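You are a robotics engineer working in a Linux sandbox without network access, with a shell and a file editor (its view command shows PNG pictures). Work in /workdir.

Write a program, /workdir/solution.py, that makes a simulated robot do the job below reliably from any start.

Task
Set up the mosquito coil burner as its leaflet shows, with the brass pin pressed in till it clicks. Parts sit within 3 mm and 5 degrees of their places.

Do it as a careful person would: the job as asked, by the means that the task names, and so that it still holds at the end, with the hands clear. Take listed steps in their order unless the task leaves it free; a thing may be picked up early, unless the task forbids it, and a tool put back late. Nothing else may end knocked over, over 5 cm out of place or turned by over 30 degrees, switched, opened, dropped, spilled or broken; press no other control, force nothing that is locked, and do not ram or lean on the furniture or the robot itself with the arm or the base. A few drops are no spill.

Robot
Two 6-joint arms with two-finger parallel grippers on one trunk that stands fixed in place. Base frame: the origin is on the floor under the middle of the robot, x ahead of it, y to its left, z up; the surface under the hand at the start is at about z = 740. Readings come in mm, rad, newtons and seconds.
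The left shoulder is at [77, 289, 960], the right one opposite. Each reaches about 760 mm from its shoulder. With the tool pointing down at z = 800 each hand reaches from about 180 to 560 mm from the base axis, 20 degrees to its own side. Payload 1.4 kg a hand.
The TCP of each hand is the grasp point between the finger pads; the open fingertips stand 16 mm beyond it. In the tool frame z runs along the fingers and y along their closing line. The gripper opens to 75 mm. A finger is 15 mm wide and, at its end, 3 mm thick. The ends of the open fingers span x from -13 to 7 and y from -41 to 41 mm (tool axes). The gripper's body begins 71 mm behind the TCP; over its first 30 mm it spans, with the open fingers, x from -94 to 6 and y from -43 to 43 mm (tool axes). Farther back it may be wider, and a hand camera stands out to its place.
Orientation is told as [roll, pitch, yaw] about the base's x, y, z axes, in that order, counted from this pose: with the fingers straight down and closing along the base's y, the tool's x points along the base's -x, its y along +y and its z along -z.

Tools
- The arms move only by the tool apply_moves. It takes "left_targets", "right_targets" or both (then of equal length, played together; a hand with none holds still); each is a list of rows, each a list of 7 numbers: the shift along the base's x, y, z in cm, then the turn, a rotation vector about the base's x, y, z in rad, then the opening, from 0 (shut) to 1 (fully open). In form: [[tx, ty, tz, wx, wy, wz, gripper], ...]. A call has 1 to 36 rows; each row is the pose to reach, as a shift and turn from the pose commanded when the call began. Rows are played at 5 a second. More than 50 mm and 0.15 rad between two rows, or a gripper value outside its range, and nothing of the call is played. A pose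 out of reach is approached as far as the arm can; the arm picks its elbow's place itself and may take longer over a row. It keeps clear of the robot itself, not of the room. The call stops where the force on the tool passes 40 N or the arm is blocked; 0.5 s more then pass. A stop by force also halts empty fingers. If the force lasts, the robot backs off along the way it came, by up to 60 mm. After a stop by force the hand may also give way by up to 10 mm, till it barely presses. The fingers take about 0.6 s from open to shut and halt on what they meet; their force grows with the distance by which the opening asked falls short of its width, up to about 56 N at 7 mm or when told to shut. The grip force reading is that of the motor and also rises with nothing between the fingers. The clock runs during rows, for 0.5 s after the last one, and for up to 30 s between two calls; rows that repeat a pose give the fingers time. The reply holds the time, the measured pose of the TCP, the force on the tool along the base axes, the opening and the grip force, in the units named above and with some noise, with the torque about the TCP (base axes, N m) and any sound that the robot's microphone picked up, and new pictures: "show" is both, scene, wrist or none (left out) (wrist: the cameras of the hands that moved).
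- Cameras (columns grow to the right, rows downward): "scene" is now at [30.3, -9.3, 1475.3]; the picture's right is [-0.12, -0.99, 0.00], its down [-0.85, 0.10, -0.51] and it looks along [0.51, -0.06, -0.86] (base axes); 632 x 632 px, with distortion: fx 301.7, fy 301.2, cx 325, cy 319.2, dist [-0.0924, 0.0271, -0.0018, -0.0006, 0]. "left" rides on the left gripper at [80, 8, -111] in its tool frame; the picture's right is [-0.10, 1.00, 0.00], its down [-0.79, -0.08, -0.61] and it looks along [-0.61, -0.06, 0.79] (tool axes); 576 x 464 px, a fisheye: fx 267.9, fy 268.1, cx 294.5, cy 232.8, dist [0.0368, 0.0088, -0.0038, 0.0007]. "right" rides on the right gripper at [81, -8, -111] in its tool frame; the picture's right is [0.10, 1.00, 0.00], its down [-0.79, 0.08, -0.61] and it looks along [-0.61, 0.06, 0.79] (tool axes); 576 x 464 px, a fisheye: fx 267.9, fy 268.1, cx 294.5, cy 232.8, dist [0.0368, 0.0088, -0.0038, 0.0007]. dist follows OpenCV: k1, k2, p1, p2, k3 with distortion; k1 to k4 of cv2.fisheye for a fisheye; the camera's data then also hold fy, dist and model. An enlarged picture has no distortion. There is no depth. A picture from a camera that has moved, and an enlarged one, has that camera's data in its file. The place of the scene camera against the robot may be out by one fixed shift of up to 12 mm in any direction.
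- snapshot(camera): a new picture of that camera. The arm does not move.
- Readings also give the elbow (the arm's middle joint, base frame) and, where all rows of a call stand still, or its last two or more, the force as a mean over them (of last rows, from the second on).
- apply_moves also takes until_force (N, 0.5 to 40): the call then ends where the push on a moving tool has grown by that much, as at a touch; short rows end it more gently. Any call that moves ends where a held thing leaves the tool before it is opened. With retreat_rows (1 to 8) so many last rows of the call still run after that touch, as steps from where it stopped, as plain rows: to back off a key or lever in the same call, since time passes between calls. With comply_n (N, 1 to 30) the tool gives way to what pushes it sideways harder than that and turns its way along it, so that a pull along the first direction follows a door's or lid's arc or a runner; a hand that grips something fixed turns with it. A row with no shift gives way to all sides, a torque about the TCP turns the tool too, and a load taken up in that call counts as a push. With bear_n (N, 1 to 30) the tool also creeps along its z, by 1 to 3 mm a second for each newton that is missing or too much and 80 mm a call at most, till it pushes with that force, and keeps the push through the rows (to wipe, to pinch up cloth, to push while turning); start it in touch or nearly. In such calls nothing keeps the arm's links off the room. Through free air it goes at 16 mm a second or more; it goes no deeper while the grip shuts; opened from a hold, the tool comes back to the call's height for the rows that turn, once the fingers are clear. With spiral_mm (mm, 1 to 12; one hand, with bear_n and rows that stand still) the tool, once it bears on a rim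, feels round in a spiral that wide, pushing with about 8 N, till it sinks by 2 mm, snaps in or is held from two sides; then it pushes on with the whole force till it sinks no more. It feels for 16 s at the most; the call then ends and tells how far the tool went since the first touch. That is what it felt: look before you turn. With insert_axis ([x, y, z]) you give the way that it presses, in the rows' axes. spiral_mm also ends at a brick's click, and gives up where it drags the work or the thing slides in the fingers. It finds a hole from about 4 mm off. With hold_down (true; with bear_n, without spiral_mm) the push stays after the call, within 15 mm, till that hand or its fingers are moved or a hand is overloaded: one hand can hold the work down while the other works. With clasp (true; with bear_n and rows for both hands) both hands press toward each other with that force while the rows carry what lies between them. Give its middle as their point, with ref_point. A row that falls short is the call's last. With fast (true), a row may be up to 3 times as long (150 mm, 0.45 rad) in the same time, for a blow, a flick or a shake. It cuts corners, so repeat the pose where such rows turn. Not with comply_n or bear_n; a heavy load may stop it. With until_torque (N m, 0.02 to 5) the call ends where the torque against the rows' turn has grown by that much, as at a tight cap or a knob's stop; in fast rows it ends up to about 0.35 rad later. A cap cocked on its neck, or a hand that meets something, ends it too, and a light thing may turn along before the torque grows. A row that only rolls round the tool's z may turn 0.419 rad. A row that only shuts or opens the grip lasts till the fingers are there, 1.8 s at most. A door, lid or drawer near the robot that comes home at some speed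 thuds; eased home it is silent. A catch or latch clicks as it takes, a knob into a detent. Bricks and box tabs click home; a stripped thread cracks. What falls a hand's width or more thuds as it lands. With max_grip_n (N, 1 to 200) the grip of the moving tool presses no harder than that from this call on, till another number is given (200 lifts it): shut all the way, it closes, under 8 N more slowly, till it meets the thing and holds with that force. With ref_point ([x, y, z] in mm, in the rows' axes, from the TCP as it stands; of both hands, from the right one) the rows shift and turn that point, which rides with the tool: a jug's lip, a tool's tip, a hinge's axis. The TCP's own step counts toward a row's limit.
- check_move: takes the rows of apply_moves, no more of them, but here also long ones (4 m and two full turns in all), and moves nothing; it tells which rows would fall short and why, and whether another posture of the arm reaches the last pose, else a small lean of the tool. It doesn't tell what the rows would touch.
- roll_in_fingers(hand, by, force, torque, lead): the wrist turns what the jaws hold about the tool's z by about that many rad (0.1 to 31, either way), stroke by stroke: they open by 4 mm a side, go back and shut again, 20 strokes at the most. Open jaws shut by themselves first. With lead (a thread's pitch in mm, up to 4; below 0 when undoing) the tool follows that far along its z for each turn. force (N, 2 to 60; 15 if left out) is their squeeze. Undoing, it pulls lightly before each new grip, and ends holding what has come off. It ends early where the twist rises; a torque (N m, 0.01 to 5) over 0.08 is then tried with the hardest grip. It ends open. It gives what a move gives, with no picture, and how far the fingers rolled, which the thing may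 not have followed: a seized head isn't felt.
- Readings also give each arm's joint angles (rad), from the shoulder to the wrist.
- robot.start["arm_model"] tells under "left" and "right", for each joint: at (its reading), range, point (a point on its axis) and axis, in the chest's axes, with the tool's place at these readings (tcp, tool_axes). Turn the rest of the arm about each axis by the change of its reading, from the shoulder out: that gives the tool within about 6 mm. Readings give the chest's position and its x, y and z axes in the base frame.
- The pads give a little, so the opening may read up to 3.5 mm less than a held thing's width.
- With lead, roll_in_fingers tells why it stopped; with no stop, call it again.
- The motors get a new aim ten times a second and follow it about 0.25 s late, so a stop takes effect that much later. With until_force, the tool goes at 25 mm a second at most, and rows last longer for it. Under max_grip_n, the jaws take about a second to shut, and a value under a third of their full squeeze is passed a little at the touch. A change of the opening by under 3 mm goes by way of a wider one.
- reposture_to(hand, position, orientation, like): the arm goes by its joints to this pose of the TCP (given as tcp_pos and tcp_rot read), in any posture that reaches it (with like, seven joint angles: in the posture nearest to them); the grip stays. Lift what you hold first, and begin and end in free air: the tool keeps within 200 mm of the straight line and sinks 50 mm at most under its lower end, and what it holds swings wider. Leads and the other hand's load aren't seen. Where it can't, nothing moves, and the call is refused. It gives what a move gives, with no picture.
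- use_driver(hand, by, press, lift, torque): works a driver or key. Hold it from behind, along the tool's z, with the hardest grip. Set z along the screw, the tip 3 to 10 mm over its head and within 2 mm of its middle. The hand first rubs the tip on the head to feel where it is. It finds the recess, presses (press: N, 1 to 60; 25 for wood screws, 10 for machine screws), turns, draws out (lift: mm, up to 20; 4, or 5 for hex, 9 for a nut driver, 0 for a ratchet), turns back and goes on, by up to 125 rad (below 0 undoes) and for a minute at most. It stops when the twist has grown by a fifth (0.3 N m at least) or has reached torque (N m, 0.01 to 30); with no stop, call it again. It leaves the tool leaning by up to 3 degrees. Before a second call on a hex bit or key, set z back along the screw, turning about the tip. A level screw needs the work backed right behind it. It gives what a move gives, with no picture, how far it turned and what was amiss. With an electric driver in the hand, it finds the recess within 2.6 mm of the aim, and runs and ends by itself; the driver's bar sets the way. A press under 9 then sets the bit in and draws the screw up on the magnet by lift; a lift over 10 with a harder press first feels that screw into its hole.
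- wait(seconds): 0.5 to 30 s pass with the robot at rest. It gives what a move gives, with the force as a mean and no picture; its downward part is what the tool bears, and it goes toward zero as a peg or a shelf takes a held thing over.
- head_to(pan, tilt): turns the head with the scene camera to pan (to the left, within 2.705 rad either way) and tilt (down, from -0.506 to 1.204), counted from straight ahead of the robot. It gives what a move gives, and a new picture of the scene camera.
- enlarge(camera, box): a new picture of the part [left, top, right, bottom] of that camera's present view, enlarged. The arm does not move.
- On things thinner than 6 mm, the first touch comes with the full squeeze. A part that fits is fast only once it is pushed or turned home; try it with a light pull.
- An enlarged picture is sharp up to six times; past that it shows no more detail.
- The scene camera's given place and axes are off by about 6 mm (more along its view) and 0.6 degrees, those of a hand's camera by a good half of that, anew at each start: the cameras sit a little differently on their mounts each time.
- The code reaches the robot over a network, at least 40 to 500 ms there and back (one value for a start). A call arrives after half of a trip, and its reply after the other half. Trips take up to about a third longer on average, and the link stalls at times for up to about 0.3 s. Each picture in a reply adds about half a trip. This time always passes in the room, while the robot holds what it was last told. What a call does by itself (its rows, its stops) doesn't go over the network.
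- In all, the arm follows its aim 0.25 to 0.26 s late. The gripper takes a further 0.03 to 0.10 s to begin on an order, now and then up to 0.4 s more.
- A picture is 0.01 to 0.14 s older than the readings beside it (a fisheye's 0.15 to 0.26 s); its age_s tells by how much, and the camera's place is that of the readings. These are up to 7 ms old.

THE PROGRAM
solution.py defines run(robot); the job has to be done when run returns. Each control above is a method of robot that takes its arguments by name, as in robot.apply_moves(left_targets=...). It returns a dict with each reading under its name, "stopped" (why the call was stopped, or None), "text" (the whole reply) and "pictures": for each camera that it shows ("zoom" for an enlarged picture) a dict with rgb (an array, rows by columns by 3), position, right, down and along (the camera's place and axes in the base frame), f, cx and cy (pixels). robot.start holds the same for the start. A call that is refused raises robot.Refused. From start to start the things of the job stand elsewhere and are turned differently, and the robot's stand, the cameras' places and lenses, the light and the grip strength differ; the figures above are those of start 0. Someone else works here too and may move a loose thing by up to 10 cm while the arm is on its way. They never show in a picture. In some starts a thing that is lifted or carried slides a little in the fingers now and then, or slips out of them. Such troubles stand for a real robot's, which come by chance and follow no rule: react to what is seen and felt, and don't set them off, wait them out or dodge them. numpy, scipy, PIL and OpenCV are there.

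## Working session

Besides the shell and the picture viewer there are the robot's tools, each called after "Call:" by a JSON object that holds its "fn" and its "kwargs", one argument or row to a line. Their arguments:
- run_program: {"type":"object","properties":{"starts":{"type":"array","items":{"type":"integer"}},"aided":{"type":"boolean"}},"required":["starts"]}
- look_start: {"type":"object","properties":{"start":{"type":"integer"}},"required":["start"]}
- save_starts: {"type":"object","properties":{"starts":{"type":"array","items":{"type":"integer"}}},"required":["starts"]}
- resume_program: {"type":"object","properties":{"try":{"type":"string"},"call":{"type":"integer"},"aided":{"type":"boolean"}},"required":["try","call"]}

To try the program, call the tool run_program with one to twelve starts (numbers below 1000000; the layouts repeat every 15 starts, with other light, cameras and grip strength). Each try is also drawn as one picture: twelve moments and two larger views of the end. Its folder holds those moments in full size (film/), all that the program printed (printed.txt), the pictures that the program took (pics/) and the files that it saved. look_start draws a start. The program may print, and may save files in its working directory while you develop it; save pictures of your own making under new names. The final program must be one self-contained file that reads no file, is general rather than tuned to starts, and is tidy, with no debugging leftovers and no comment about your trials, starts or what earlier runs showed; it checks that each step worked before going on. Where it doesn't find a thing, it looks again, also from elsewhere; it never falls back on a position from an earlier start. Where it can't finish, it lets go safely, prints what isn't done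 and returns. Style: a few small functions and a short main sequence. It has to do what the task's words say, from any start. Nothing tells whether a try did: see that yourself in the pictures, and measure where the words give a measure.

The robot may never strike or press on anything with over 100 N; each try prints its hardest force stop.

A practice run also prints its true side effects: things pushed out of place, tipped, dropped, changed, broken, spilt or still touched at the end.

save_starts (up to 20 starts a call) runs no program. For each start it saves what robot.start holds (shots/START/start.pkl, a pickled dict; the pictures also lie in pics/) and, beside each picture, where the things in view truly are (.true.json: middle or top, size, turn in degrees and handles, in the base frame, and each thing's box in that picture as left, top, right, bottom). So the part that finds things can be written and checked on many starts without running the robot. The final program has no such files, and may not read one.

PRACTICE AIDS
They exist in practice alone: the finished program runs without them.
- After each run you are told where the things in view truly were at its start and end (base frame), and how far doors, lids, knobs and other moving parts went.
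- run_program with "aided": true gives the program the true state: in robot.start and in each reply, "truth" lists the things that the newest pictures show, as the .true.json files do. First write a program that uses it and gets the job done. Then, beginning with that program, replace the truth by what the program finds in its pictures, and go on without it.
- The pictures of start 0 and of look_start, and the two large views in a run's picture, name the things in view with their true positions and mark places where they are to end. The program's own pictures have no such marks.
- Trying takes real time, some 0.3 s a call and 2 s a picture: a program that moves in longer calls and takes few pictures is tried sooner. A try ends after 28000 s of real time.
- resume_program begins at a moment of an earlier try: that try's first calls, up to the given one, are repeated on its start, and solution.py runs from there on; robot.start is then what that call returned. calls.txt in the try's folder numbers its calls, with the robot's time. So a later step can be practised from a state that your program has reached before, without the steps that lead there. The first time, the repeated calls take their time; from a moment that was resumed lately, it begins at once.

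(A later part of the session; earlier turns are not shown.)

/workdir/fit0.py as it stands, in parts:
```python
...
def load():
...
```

View /workdir/tmp/a.png

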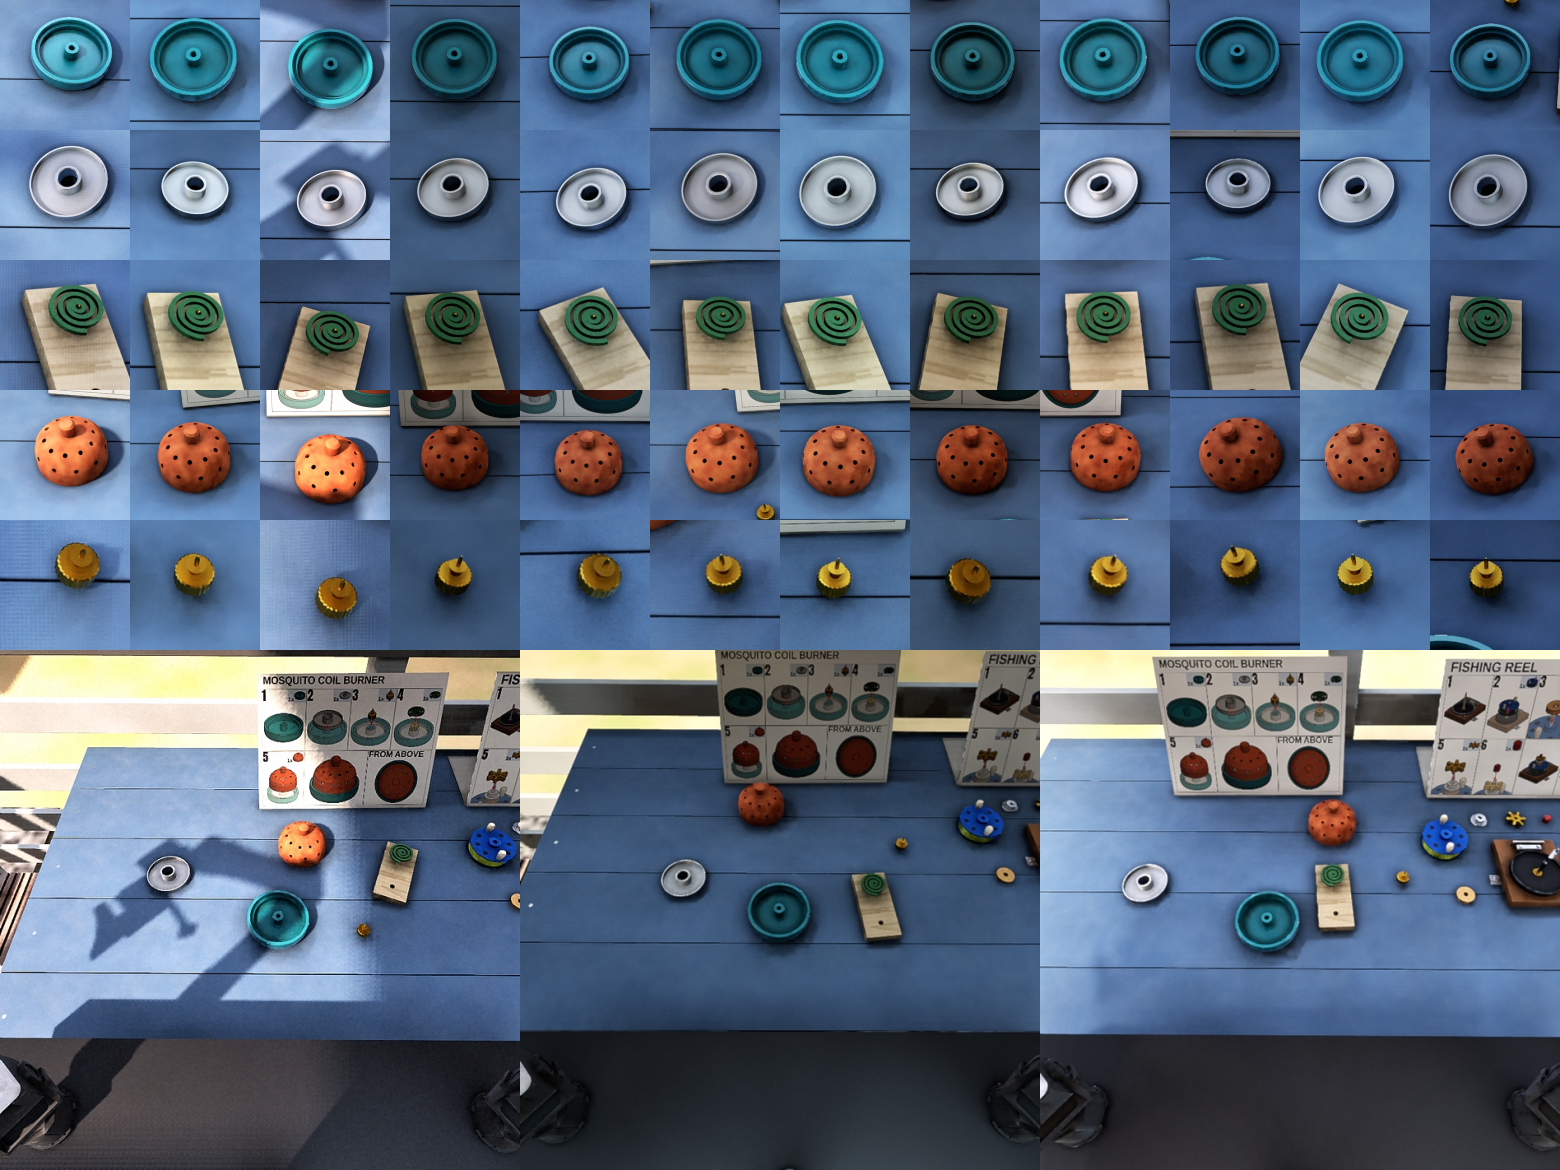

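```bash
cd /workdir; ls; cat explib.py; cat fit0.py; cat solution.py
```

```text
__pycache__
explib.py
fit0.py
mont.py
pics
runs
shots
solution.py
start0
t1.py
t2.py
t3.py
t4.py
t5.py
tmp
import numpy as np, pickle
from scipy.spatial.transform import Rotation as Rot
R0=np.diag([-1.,1,-1])
def pose(r,h):
    return np.array(r[h+'_tcp_pos'],float), Rot.from_euler('xyz',r[h+'_tcp_rot']).as_matrix()@R0
def orient(yaw,tilt):
    return Rot.from_euler('yz',[-tilt,yaw]).as_matrix()@R0
class Arm:
    def __init__(s,robot,h):
        s.robot,s.h=robot,h; s.r=robot.start; s.p,s.R=pose(s.r,h); s.g=1.0
    def go(s,p,R=None,g=None,step=30,hold=1,**k):
        p=np.array(p,float); R=s.R if R is None else R; g=s.g if g is None else g
        d=p-s.p; w=Rot.from_matrix(R@s.R.T).as_rotvec()
        n=int(max(1,np.ceil(np.linalg.norm(d)/step),np.ceil(np.linalg.norm(w)/0.12)))
        rows=[list(d*i/n/10)+list(w*i/n)+[g] for i in range(1,n+1)]
        rows+=[rows[-1]]*hold
        s.r=s.robot.apply_moves(**{s.h+'_targets':[[float(x) for x in r] for r in rows]},**k)
        s.p,s.R,s.g=p,R,g
        return s.r
    def rep(s,tag=''):
        p,R=pose(s.r,s.h)
        print(tag,'cmd',s.p.round(1),'err',(p-s.p).round(1),'rot',np.degrees(Rot.from_matrix(R@s.R.T).as_rotvec()).round(2),'F',s.r[s.h+'_wrist_force'],'gap',s.r[s.h+'_finger_gap'],s.r[s.h+'_grasp_force'],s.r['stopped'],'t',s.r['time'])
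def proj(pic,P):
    P=np.atleast_2d(P)-pic['position']
    X=np.stack([P@pic['right'],P@pic['down'],P@pic['along']],-1)
    if pic.get('model')=='fisheye':
        r=np.hypot(X[:,0],X[:,1]);t=np.arctan2(r,X[:,2]);k=pic['dist']
        td=t*(1+k[0]*t**2+k[1]*t**4+k[2]*t**6+k[3]*t**8)
        x,y=X[:,0]*td/r,X[:,1]*td/r
    else:
        x,y=X[:,0]/X[:,2],X[:,1]/X[:,2]
        if 'dist' in pic:
            k1,k2,p1,p2,k3=pic['dist'];r2=x*x+y*y;f=1+k1*r2+k2*r2**2+k3*r2**3
            x,y=x*f+2*p1*x*y+p2*(r2+2*x*x),y*f+p1*(r2+2*y*y)+2*p2*x*y
    return np.stack([x*pic['f']+pic['cx'],y*pic.get('fy',pic['f'])+pic['cy']],-1)
def rodr(a,t):
    K=np.array([[0,-a[2],a[1]],[a[2],0,-a[0]],[-a[1],a[0],0]])
    return np.eye(3)+np.sin(t)*K+(1-np.cos(t))*K@K
class Kin:
    def __init__(s,start,h):
        m=start['arm_model'][h]; u=[0,1,3,4,5,6]; s.u=u
        s.at=np.array(m['at'])[u]; s.rng=np.array(m['range'])[u]
        c=np.array(start['chest position'])
        s.pt=np.array(m['point'])[u]+c; s.ax=np.array(m['axis'])[u]; s.ax/=np.linalg.norm(s.ax,axis=1)[:,None]
        s.tcp=np.array(m['tcp'])+c; s.R=Rot.from_matrix(np.array(m['tool_axes']).T).as_matrix()
    def fk(s,q,jac=False):
        R=np.eye(3);t=np.zeros(3);P=[];A=[]
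        for p,a,d in zip(s.pt,s.ax,q-s.at):
            P.append(R@p+t);A.append(R@a)
            Q=rodr(a,d); t=R@(p-Q@p)+t; R=R@Q
        p=R@s.tcp+t
        if jac:
            A=np.array(A);return p,R@s.R,np.vstack([np.cross(A,p-np.array(P)).T,A.T])
        return p,R@s.R
    def ik(s,p,R,q=None,lim=True):
        q=s.at.copy() if q is None else q.copy()
        W=np.array([1,1,1,200,200,200.])
        for i in range(60):
            p1,R1,J=s.fk(q,True)
            e=np.r_[p-p1,Rot.from_matrix(R@R1.T).as_rotvec()]*W
            if np.linalg.norm(e)<0.01:break
            J=J*W[:,None]
            dq=np.linalg.solve(J.T@J+25*np.eye(6),J.T@e)
            q=q+dq*min(1,0.4/np.abs(dq).max())
            if lim:q=np.clip(q,s.rng[:,0],s.rng[:,1])
        return q,np.linalg.norm(e)
def Rz(a): return rodr([0,0,1],a)
class Arm2(Arm):
    def __init__(s,robot,h):
        super().__init__(robot,h); s.K=Kin(robot.start,h); s.base=s.K.pt[0]*[1,1,0]; s.side=1 if h=='left' else -1
    def az(s,p): return np.arctan2(p[1]-s.base[1],p[0]-s.base[0])
    def sync(s,p,R):
        s.r=s.robot.reposture_to(hand=s.h,position=[float(x) for x in p],orientation=[float(x) for x in Rot.from_matrix(R@R0.T).as_euler('xyz')]);s.p,s.R=np.array(p,float),R
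    def park(s): s.go([240,450*s.side,960],orient(0.6*s.side,0))
    def go(s,p,R=None,g=None,step=35,hold=1,**k):
        p=np.array(p,float); R=s.R if R is None else R; g=s.g if g is None else g
        a0,a1=s.az(s.p),s.az(p); u0,u1=Rz(-a0)@(s.p-s.base),Rz(-a1)@(p-s.base)
        Q0,Q1=Rz(-a0)@s.R,Rz(-a1)@R; w=Rot.from_matrix(Q1@Q0.T).as_rotvec()
        n=int(max(1,np.ceil(np.hypot(np.linalg.norm(u1-u0),(a1-a0)*max(u0[0],u1[0]))/step),np.ceil((np.linalg.norm(w)+abs(a1-a0))/0.12)))
        rows=[]
        for i in range(1,n+1):
            t=i/n;Z=Rz(a0+(a1-a0)*t); pi=s.base+Z@(u0+(u1-u0)*t); Ri=Z@Rot.from_rotvec(w*t).as_matrix()@Q0
            rows.append(list((pi-s.p)/10)+list(Rot.from_matrix(Ri@s.R.T).as_rotvec())+[g])
        rows+=[rows[-1]]*hold
        s.r=s.robot.apply_moves(**{s.h+'_targets':[[float(x) for x in r] for r in rows]},**k)
        s.p,s.R,s.g=p,R,g
        if s.r['stopped'] or np.linalg.norm(pose(s.r,s.h)[0]-p)>25: print('!!',s.r['stopped'],s.r['text'][:300])
        return s.r
def zoom(robot,cam,pic,P,rad,pad=20,mn=48):
    H,W=pic['rgb'].shape[:2]
    c=proj(pic,P)[0]; w=min(200,max(mn,rad*pic['f']/np.linalg.norm(P-pic['position'])+pad))
    c=np.clip(c,[w,w],[W-w,H-w])
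    return robot.enlarge(camera=cam,box=[int(c[0]-w),int(c[1]-w),int(c[0]+w),int(c[1]+w)])['pictures']['zoom']
# measuring tool: joint fit of a profile over several pictures
import numpy as np, cv2, pickle
from explib import *
from scipy.ndimage import map_coordinates
def outline(prof,creases,eye,n=72):
    P=[];T=[];ID=[]
    for i in creases:
        r,z=prof[i]; m=int(np.clip(r*3,16,n*2)); a=np.arange(m)*2*np.pi/m
        P.append(np.c_[r*np.cos(a),r*np.sin(a),z+0*a]);T.append(np.c_[-np.sin(a),np.cos(a),0*a]);ID.append(np.c_[i+0*a,i+0*a,0*a,a])
    rho,az=np.hypot(*eye[:2]),np.arctan2(eye[1],eye[0])
    for i,((r0,z0),(r1,z1)) in enumerate(zip(prof[:-1],prof[1:])):
        dr,dz=r1-r0,z1-z0
        if dz<=0.01: continue
        c=(r0+(eye[2]-z0)*dr/dz)/rho
        if abs(c)>=1: continue
        m=max(1,int(np.hypot(dr,dz)/1.5)); t=(np.arange(m)+.5)/m
        for a in (az+np.arccos(c),az-np.arccos(c)):
            P.append(np.c_[(r0+dr*t)*np.cos(a),(r0+dr*t)*np.sin(a),z0+dz*t]);T.append(np.tile(np.array([dr*np.cos(a),dr*np.sin(a),dz])/np.hypot(dr,dz),(m,1)));ID.append(np.c_[i+0*t,i+1+0*t,t,a+0*t])
    return np.vstack(P),np.vstack(T),np.vstack(ID)
def inside(prof,Q):
    from matplotlib.path import Path
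    return Path(prof).contains_points(Q)
def hidden(prof,P,eye):
    m=np.zeros((1000,700),np.uint8); cv2.fillPoly(m,[np.round(np.array(prof)*10+[0,10]).astype(np.int32)],1)
    m=np.c_[m[:,::-1],m]; m=cv2.erode(m,np.ones((3,3),np.uint8))[:,700:]
    d=eye-P; d/=np.linalg.norm(d,axis=1)[:,None]
    Q=P[:,None]+d[:,None]*np.arange(.5,130,.5)[None,:,None]
    return m[np.clip((Q[...,2]*10+10).round().astype(int),0,999),np.clip((np.hypot(Q[...,0],Q[...,1])*10).round().astype(int),0,699)].any(1)
def prep(pic):
    I=cv2.GaussianBlur(np.log(pic['rgb'].astype(np.float32)+20),(0,0),1.0); return I
def edges(I,uv,nrm,L,sig):
    s=np.arange(-L,L+.01,.5); tg=nrm[:,::-1]*[1,-1]
    acc=0
    for o in (-2,0,2):
        X=(uv[:,None]+nrm[:,None]*s[None,:,None]+tg[:,None]*o).astype(np.float32)
        acc=acc+cv2.remap(I,X[...,0],X[...,1],cv2.INTER_CUBIC,borderMode=cv2.BORDER_REPLICATE)/3
    g=np.linalg.norm(acc[:,2:]-acc[:,:-2],axis=2); s=s[1:-1]
    pk=(g[:,1:-1]>=g[:,2:])&(g[:,1:-1]>g[:,:-2])
    sc=pk*(g[:,1:-1]/(g[:,1:-1]+.06))**2*np.exp(-.5*(s[1:-1]/sig)**2)
    k=sc.argmax(1)+1; i=np.arange(len(k)); a,b,c=g[i,k-1],g[i,k],g[i,k+1]
    return s[k]+.25*(a-c)/np.minimum(a-2*b+c,-1e-9)*(sc.max(1)>0), sc.max(1)
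def draw(pic,uv,good=None,k=1):
    im=cv2.resize(pic['rgb'],None,fx=k,fy=k,interpolation=cv2.INTER_CUBIC)
    for i,u in enumerate(uv): cv2.circle(im,tuple((((u+.5)*k-.5)*16).round().astype(int)),14,(255,0,255) if good is None or good[i] else (255,255,0),-1,cv2.LINE_AA,4)
    return im
def coarse(pic,I,prof,cre,p,R):
    eye=pic['position']; best=(-1,)
    J=cv2.GaussianBlur(I,(0,0),3); gx,gy=cv2.Sobel(J,-1,1,0)/8,cv2.Sobel(J,-1,0,1)/8
    for k in (.94,.97,1,1.03,1.06):
      for tl in (-.05,0,.05):
       for ro in (-.05,0,.05):
        p1=eye+(p-eye)*k; R1=rodr(pic['right'],tl)@rodr(pic['along'],ro)@R
        e=R1.T@(eye-p1); P,T,_=outline(prof,cre,e); v=~hidden(prof,P,e);P,T=P[v][::2],T[v][::2]
        uv=proj(pic,P@R1.T+p1); t=proj(pic,(P+.1*T)@R1.T+p1)-uv; t/=np.linalg.norm(t,axis=1)[:,None]
        S=0; b=(np.arctan2(t[:,0],-t[:,1])/np.pi*8).round().astype(int)%8
        if best[0]<0 and not isinstance(gx,list):
            gx=[np.pad((lambda g:g/(g+.02))(np.linalg.norm(gx*np.cos(a)+gy*np.sin(a),axis=2)),400) for a in np.arange(8)*np.pi/8]
        for (u,w),bb in zip(np.clip(uv.round().astype(int),-200,770)+400,b): S=S+gx[bb][w-160:w+161:2,u-160:u+161:2]
        S=S/len(b); j=np.unravel_index(S.argmax(),S.shape)
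        if S[j]>best[0]: best=(S[j],p1,R1,np.array(j[::-1])*2-160,uv.mean(0))
    _,p1,R1,d,c=best
    ray=lambda u:(lambda v:v/np.linalg.norm(v))(pic['right']*(u[0]-pic['cx'])+pic['down']*(u[1]-pic['cy'])+pic['along']*pic['f'])
    Q=Rot.from_rotvec(np.cross(ray(c),ray(c+d))).as_matrix()
    return eye+Q@(p1-eye),Q@R1
def joint(pics,poses,f,x,cre,free,sigs):
    Is=[prep(p) for p in pics]; names=list(free); out=None
    for sig in sigs:
        A=[];B=[];out=[]
        prof=np.array(f(**x),float)
        for k,(pic,I,(p,R)) in enumerate(zip(pics,Is,poses)):
            e=R.T@(pic['position']-p); P,T,ID=outline(prof,cre,e); v=~hidden(prof,P,e);P,T,ID=P[v],T[v],ID[v]
            uv=proj(pic,P@R.T+p); t=proj(pic,(P+.1*T)@R.T+p)-uv; t/=np.linalg.norm(t,axis=1)[:,None]; n=t[:,::-1]*[1,-1]
            d,w=edges(I,uv,n,3*sig+2,sig); w=w*((uv>3)&(uv<pic['rgb'].shape[0]-3)).all(1)
            J=np.zeros((len(P),6*len(pics)+len(names))); W=P@R.T
            for a in range(3):
                u=np.eye(3)[a]
                J[:,6*k+a]=((proj(pic,W+p+u*.01)-uv)*n).sum(1)*100
                J[:,6*k+3+a]=((proj(pic,W+p+np.cross(u,W)*1e-4)-uv)*n).sum(1)*100
            for a,nm in enumerate(names):
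                pr=np.array(f(**{**x,nm:x[nm]+.01}),float); i0,i1=ID[:,0].astype(int),ID[:,1].astype(int)
                rz=pr[i0]*(1-ID[:,2:3])+pr[i1]*ID[:,2:3]; P2=np.c_[rz[:,0]*np.cos(ID[:,3]),rz[:,0]*np.sin(ID[:,3]),rz[:,1]]
                J[:,6*len(pics)+a]=((proj(pic,P2@R.T+p)-uv)*n).sum(1)*100
            A.append(J*np.sqrt(w)[:,None]);B.append(d*np.sqrt(w)); out.append((uv,(w>.1)&(abs(d)<1.5),np.sqrt((w*d*d).sum()/w.sum())))
        A=np.vstack(A);B=np.concatenate(B); s=np.linalg.solve(A.T@A+np.eye(A.shape[1])*.5,A.T@B)
        poses=[(p+s[6*k:6*k+3],Rot.from_rotvec(s[6*k+3:6*k+6]/100).as_matrix()@R) for k,(p,R) in enumerate(poses)]
        x={**x,**{nm:x[nm]+s[6*len(pics)+a] for a,nm in enumerate(names)}}
    return poses,x,out
def load():
    D={}
    for f,sel in (('runs/005_start4/data.pkl',range(14)),('runs/007_start12/data.pkl',range(8))):
        st,log,pics=pickle.load(open(f,'rb'))
        for i in sel:
            n,h,r,z=pics[i]; z=z['pictures']['zoom'] if 'pictures' in z else z
            t=[t for t in r['truth'] if t['name']==n]
            if t: D.setdefault(n,[]).append((z,np.array(t[0]['centre'][:2]+[t[0]['foot_top_z'][0]])))
    return D
def go(name,sel,f,x,cre,free,k=1):
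    from PIL import Image
    D=load()[name]; D=[D[i] for i in sel]; pics=[d[0] for d in D]
    poses=[coarse(z,prep(z),np.array(f(**x),float),cre,p,np.eye(3)) for z,p in D]
    poses,x,out=joint(pics,poses,f,x,cre,[],[6,6,5,4,4])
    poses,x,out=joint(pics,poses,f,x,cre,free,[5,5,4,4,3,3,3,2,2,2,2,1.5,1.5,1.5,1,1,1])
    print(name,{k:round(float(v),2) for k,v in x.items()})
    for (p,R),d,o in zip(poses,D,out): print((p-d[1]).round(1),np.degrees(R[:2,2]).round(1),o[1].mean().round(2),o[2].round(2),np.linalg.norm(p-d[0]['position']).round(1),np.linalg.norm(d[1]-d[0]['position']).round(1))
    Image.fromarray(np.hstack([draw(p,o[0],o[1],k)[:576,:576] for p,o in zip(pics,out)][-3:])).save(f'tmp/{name.split()[-1]}.png')
import sys; sys.path.insert(0,'/workdir')
from explib import *
def run(robot):
    arms={h:Arm2(robot,h) for h in ('left','right')}
    for A in arms.values(): A.sync([200,480*A.side,960],orient(0.7*A.side,0))
    r=robot.head_to(pan=0,tilt=1.0); T={t['name']:t for t in r['truth']}
    s=r['pictures']['scene']; D={'start':robot.start,'raw':s,'truth':r['truth'],'scene':{},'hand':[],'fingers':[]}
    uv=proj(s,[[200,-450,740],[200,480,740],[790,-450,740],[790,480,740]])
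    D['over']=robot.enlarge(camera='scene',box=[int(v) for v in np.r_[np.clip(uv.min(0),0,632),np.clip(uv.max(0),0,632)]])['pictures']['zoom']
    names=[('burner dish',63,33),('ash pan',47,17),('coil pin',20,22),('mosquito coil',28,5),('burner cover',62,70)]
    for n,rad,_ in names: D['scene'][n]=zoom(robot,'scene',s,np.array(T[n]['centre']),rad,pad=16,mn=50)
    rng=np.random.default_rng(int(T['ash pan']['centre'][0]))
    done=set()
    for h,A in arms.items():
        for n,rad,gz in names:
            if (T[n]['centre'][1]>0)!=(h=='left'): continue
            def tgt(dz):
                p=np.array(T[n]['centre'][:2]+[T[n]['foot_top_z'][0]+gz+dz]); return p,orient(A.az(p),np.radians(t))
            for t in range(int(rng.integers(5,35)),66,3):
                q,e=A.K.ik(*tgt(70))
                if e<.5 and q[2]>.5 and q[3]<1.4: break
            else: continue
            p,R=tgt(70); A.go(p+[0,0,70]-Rz(A.az(p))@[30,0,0],R)
            for dz in (70,28 if t<40 else 45):
                r=A.go(*tgt(dz),hold=2,show='wrist')
                for tt in r.get('truth',[]): T[tt['name']]=tt
                z=zoom(robot,h,r['pictures'][h],np.array(T[n]['centre']),rad,pad=40)
                D['hand'].append((n,h,r,z,T[n]))
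                if h not in done:
                    D['fingers'].append((h,r,robot.enlarge(camera=h,box=[194,140,394,340])['pictures']['zoom']));done.add(h)
            A.go(A.p+[0,0,90]-Rz(A.az(p))@[30,0,0])
        A.go([200,480*A.side,960],orient(0.7*A.side,0))
    pickle.dump(D,open('data.pkl','wb'))
```

View /workdir/start0/pics/000_scene.png

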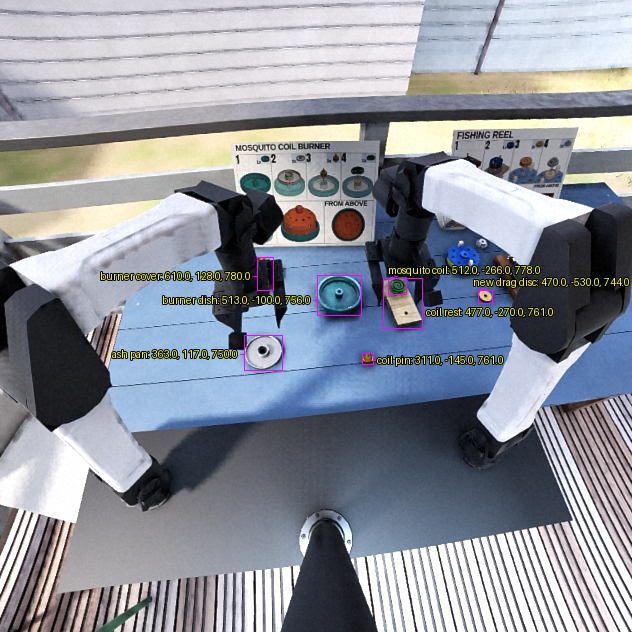

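```bash
cd /workdir; cat > t6.py <<'E'
import pickle,glob,numpy as np,cv2
from PIL import Image
rows=[]
for s in (0,3,7,10):
    D=pickle.load(open(f'runs/008_start{s}/data.pkl','rb'))
    rows.append(np.hstack([cv2.resize(D['scene'][n]['rgb'],(300,300),interpolation=cv2.INTER_AREA) for n in D['scene']]))
Image.fromarray(np.vstack(rows)).save('tmp/a.png')
D=pickle.load(open(f'runs/008_start3/data.pkl','rb'))
print([(h[0],h[1]) for h in D['hand']])
ims=[cv2.resize(h[3]['rgb'],(384,384),interpolation=cv2.INTER_AREA) for h in D['hand']]+[cv2.resize(f[2]['rgb'],(384,384)) for f in D['fingers']]
while len(ims)%4: ims.append(ims[0]*0)
Image.fromarray(np.vstack([np.hstack(ims[i:i+4]) for i in range(0,len(ims),4)])).save('tmp/b.png')
print(D['start'].keys()); print(D['start']['arm_model']['left']); print(D['hand'][0][2]['text']); print({k:v for k,v in D['hand'][0][3].items() if k!='rgb'})
print(D['truth'])
E
python3 t6.py
```

```text
[('ash pan', 'left'), ('ash pan', 'left'), ('burner dish', 'right'), ('burner dish', 'right'), ('coil pin', 'right'), ('coil pin', 'right'), ('mosquito coil', 'right'), ('mosquito coil', 'right'), ('burner cover', 'right'), ('burner cover', 'right')]
dict_keys(['stopped', 'text', 'time', 'left_tcp_pos', 'left_tcp_rot', 'left_wrist_force', 'left_ft_torque', 'left_finger_gap', 'left_grasp_force', 'left_joint angles', 'left_elbow', 'right_tcp_pos', 'right_tcp_rot', 'right_wrist_force', 'right_ft_torque', 'right_finger_gap', 'right_grasp_force', 'right_joint angles', 'right_elbow', 'chest position', 'chest axes', 'head pan, tilt', 'truth', 'pictures', 'arm_model'])
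{'at': [-0.41068, 0.10507, 0.0, 1.80397, 1.23901, 1.58354, -0.40771], 'range': [[-2.58309, 3.01942], [-1.53589, 2.05949], [0.0, 0.0], [0.03491, 3.05433], [-1.53589, 1.53589], [0.03491, 3.10669], [-2.05949, 2.05949]], 'point': [[60.0, 300.0, -40.9], [78.3, 308.0, 0.0], [78.3, 308.0, 0.0], [103.7, 319.0, 262.5], [333.9, 419.2, 237.8], [369.6, 434.8, 163.6], [333.0, 419.4, 128.6]], 'axis': [[0.0, 0.0, -1.0], [-0.3993, 0.9168, 0.0], [0.0, 0.0, 0.0], [-0.3993, 0.9168, 0.0], [-0.3993, 0.9168, 0.0], [0.9168, 0.3993, -0.0064], [0.011, -0.0092, 0.9999]], 'slides': [False, False, False, False, False, False, False], 'tcp': [287.6, 420.5, -2.0], 'tool_axes': [[-0.9999, -0.0031, 0.011], [-0.003, 1.0, 0.0092], [-0.011, 0.0092, -0.9999]]}
time: 10.7
left_tcp_pos: [370.0, 122.8, 832.4]
left_tcp_rot: [-0.005, -0.494, -0.519]
left_wrist_force: [0.5, -0.4, 0.0]
left_mean force: [-0.11, 0.32, 0.69]
left_ft_torque: [-0.02, -0.01, 0.0]
left_finger_gap: 74.9
left_grasp_force: 0.1
left_joint angles: [0.517, 0.232, 0.0, 2.225, 0.188, 1.564, -0.002]
left_elbow: [129.9, 260.0, 1217.0]
right_tcp_pos: [199.3, -481.1, 959.5]
right_tcp_rot: [-0.003, 0.009, -0.688]
right_wrist_force: [1.6, -1.2, -0.1]
right_mean force: [0.18, -0.87, 0.56]
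right_ft_torque: [0.0, 0.0, 0.02]
right_finger_gap: 74.9
right_grasp_force: 0.1
right_joint angles: [-0.876, 0.009, 0.0, 1.899, 1.241, 1.576, -0.187]
right_elbow: [73.9, -317.1, 1224.1]
left joints allow a turn about the tool's z of: [2.094, -2.094]
chest position: [0.1, -0.1, 960.0]
chest axes: [[1.0, 0.0, 0.0], [0.0, 1.0, 0.0], [0.0, 0.0, 1.0]]
head pan, tilt: [-0.002, 1.0]
{'position': array([267.8, 190.9, 891.7]), 'right': array([0.5701, 0.8205, 0.0419]), 'down': array([ 0.312 , -0.2634,  0.9129]), 'along': array([ 0.7601, -0.5074, -0.4061]), 'f': 517.8, 'cx': 307.2, 'cy': 600.5, 'age_s': 0.24}
[{'name': 'burner dish', 'centre': [384.0, -97.0, 756.0], 'size': [126.0, 126.0, 33.0], 'yaw': 84.0, 'tilt': 0, 'foot_top_z': [740.0, 773.0]}, {'name': 'ash pan', 'centre': [369.0, 123.0, 750.0], 'size': [94.0, 94.0, 20.0], 'yaw': 154.0, 'tilt': 0, 'foot_top_z': [740.0, 760.0], 'handles': [[369.0, 123.0, 753.0]]}, {'name': 'mosquito coil', 'centre': [524.0, -279.0, 778.0], 'size': [54.0, 51.0, 5.0], 'yaw': -81.0, 'tilt': 0, 'foot_top_z': [776.0, 781.0]}, {'name': 'burner cover', 'centre': [572.0, -25.0, 780.0], 'size': [110.0, 110.0, 80.0], 'yaw': -34.0, 'tilt': 0, 'foot_top_z': [740.0, 820.0], 'handles': [[572.0, -25.0, 811.0]]}, {'name': 'coil pin', 'centre': [645.0, -182.0, 761.0], 'size': [26.0, 26.0, 43.0], 'yaw': 25.0, 'tilt': 0, 'foot_top_z': [740.0, 783.0]}, {'name': 'new drag disc', 'centre': [470.0, -530.0, 744.0], 'size': [38.0, 36.0, 9.0], 'yaw': -90.0, 'tilt': 0, 'foot_top_z': [740.0, 749.0]}, {'name': 'coil rest', 'centre': [490.0, -285.0, 761.0], 'size': [70.0, 150.0, 43.0], 'yaw': -81.0, 'tilt': 0, 'foot_top_z': [740.0, 783.0]}]
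```

View /workdir/tmp/a.png

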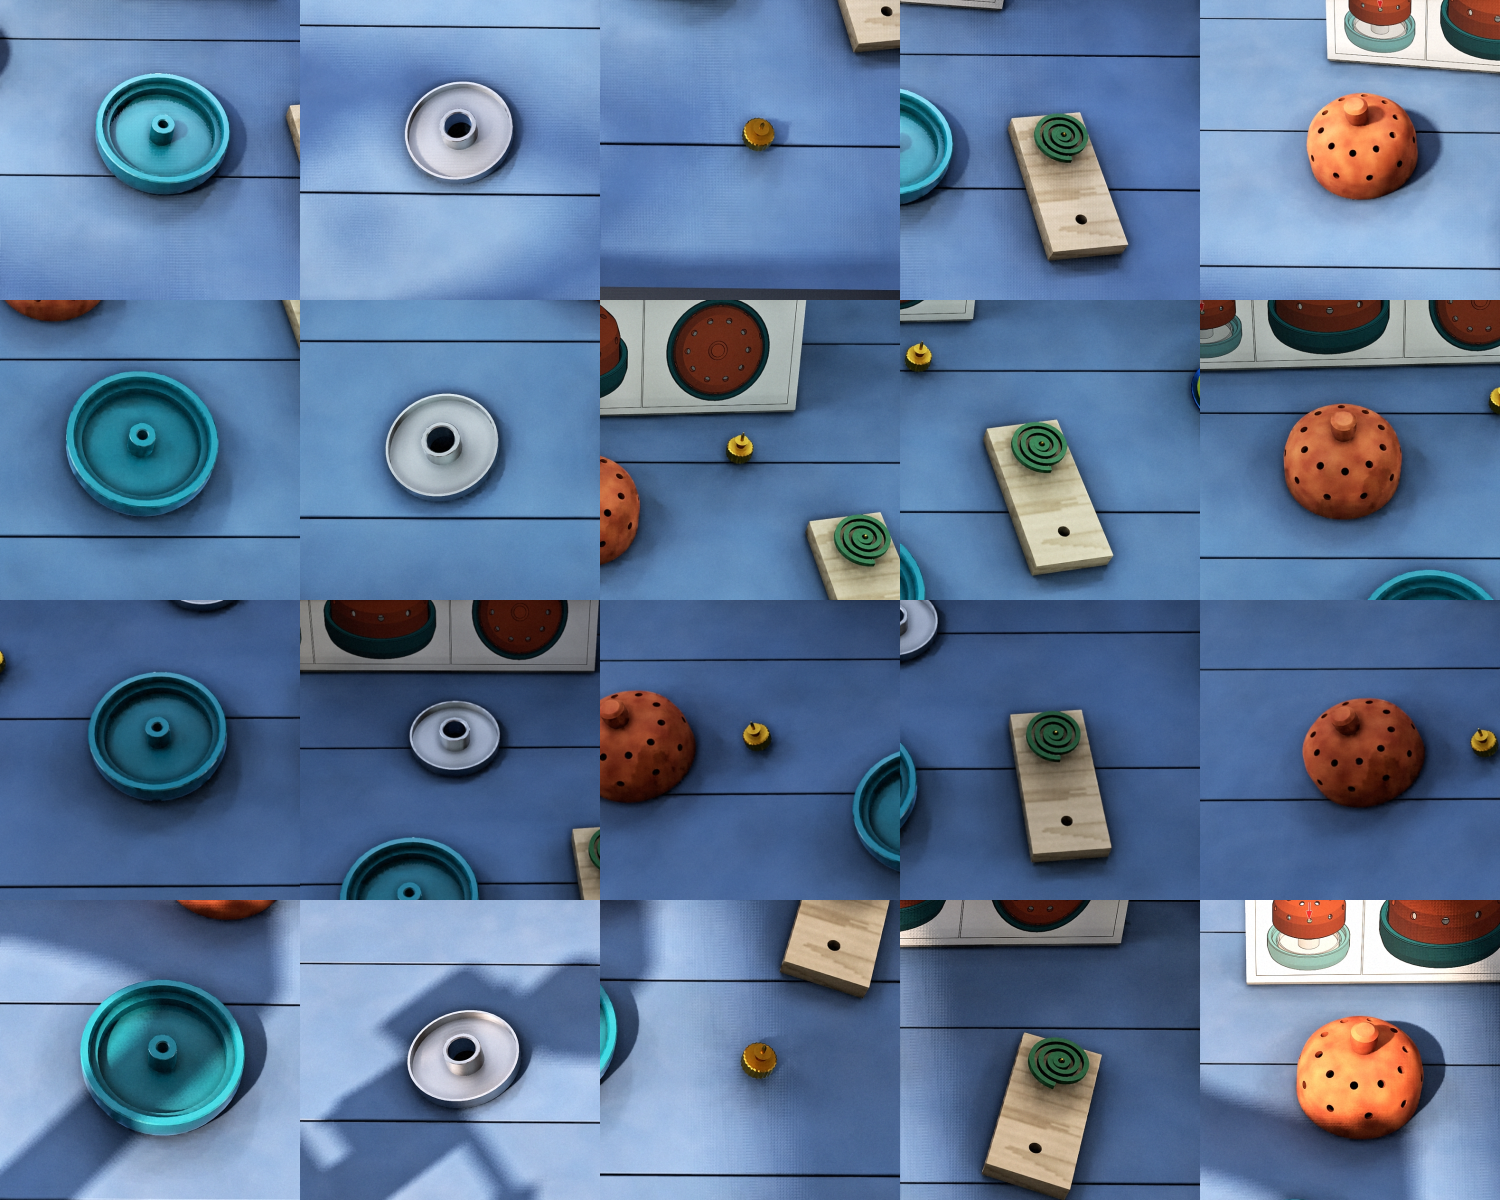

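View /workdir/tmp/b.png

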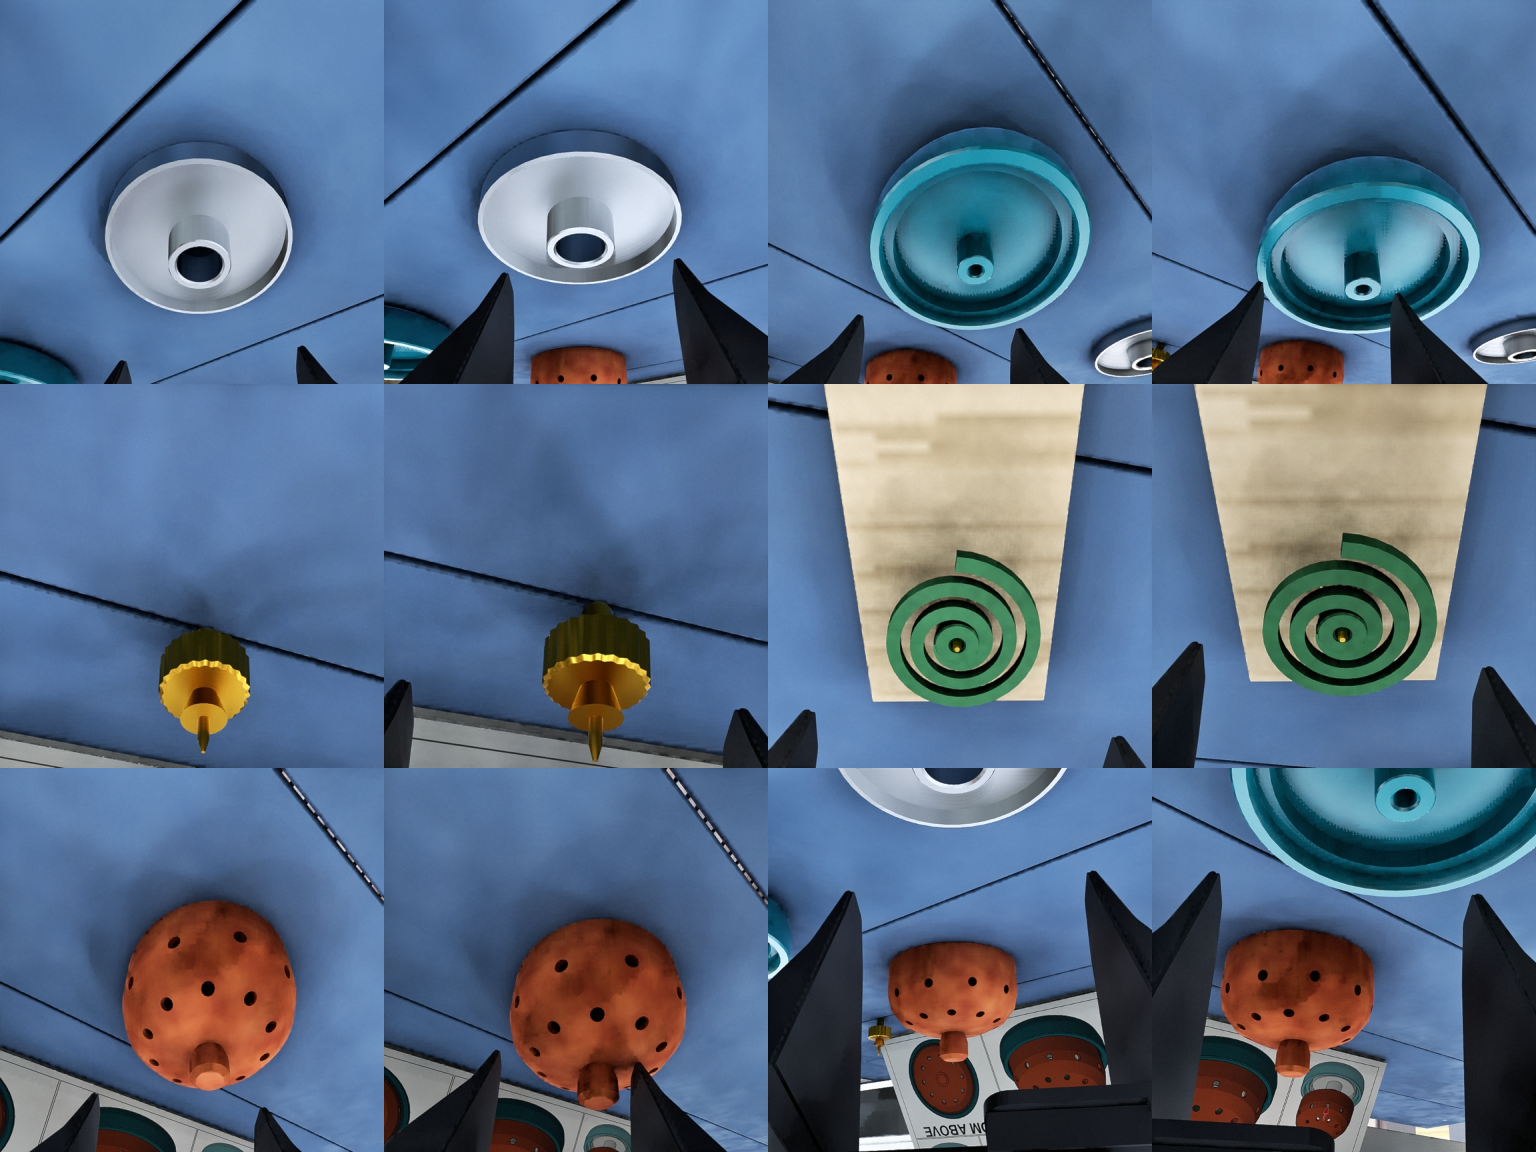

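```bash
cd /workdir; cat > t7.py <<'E'
import pickle,glob,numpy as np,cv2
from PIL import Image
from explib import *
st,log,pics=pickle.load(open('runs/007_start12/data.pkl','rb'))
ims=[]
for i in range(8,12):
    n,h,r,z=pics[i]; z=z['pictures']['zoom'] if 'pictures' in z else z
    print(n,h,r[h+'_finger_gap'],z['f'],z['cx'],z['cy'])
    ims.append((255*(z['rgb']/255.)**.5).astype(np.uint8))
D=pickle.load(open('runs/008_start3/data.pkl','rb'))
for h,r,z in D['fingers']: ims.append((255*(z['rgb']/255.)**.5).astype(np.uint8)); print(h,z['f'],z['cx'],z['cy'])
Image.fromarray(np.vstack([np.hstack(ims[:3]),np.hstack(ims[3:6])])).save('tmp/a.png')
E
python3 t7.py
```

```text
fingers left 75.1 553.9 289.1 241.8
fingers left 50.0 553.9 289.1 241.8
fingers left 25.2 553.9 289.1 241.8
fingers left 0.0 553.9 289.1 241.8
left 702.5 289.4 265.4
right 702.5 289.4 265.4
```

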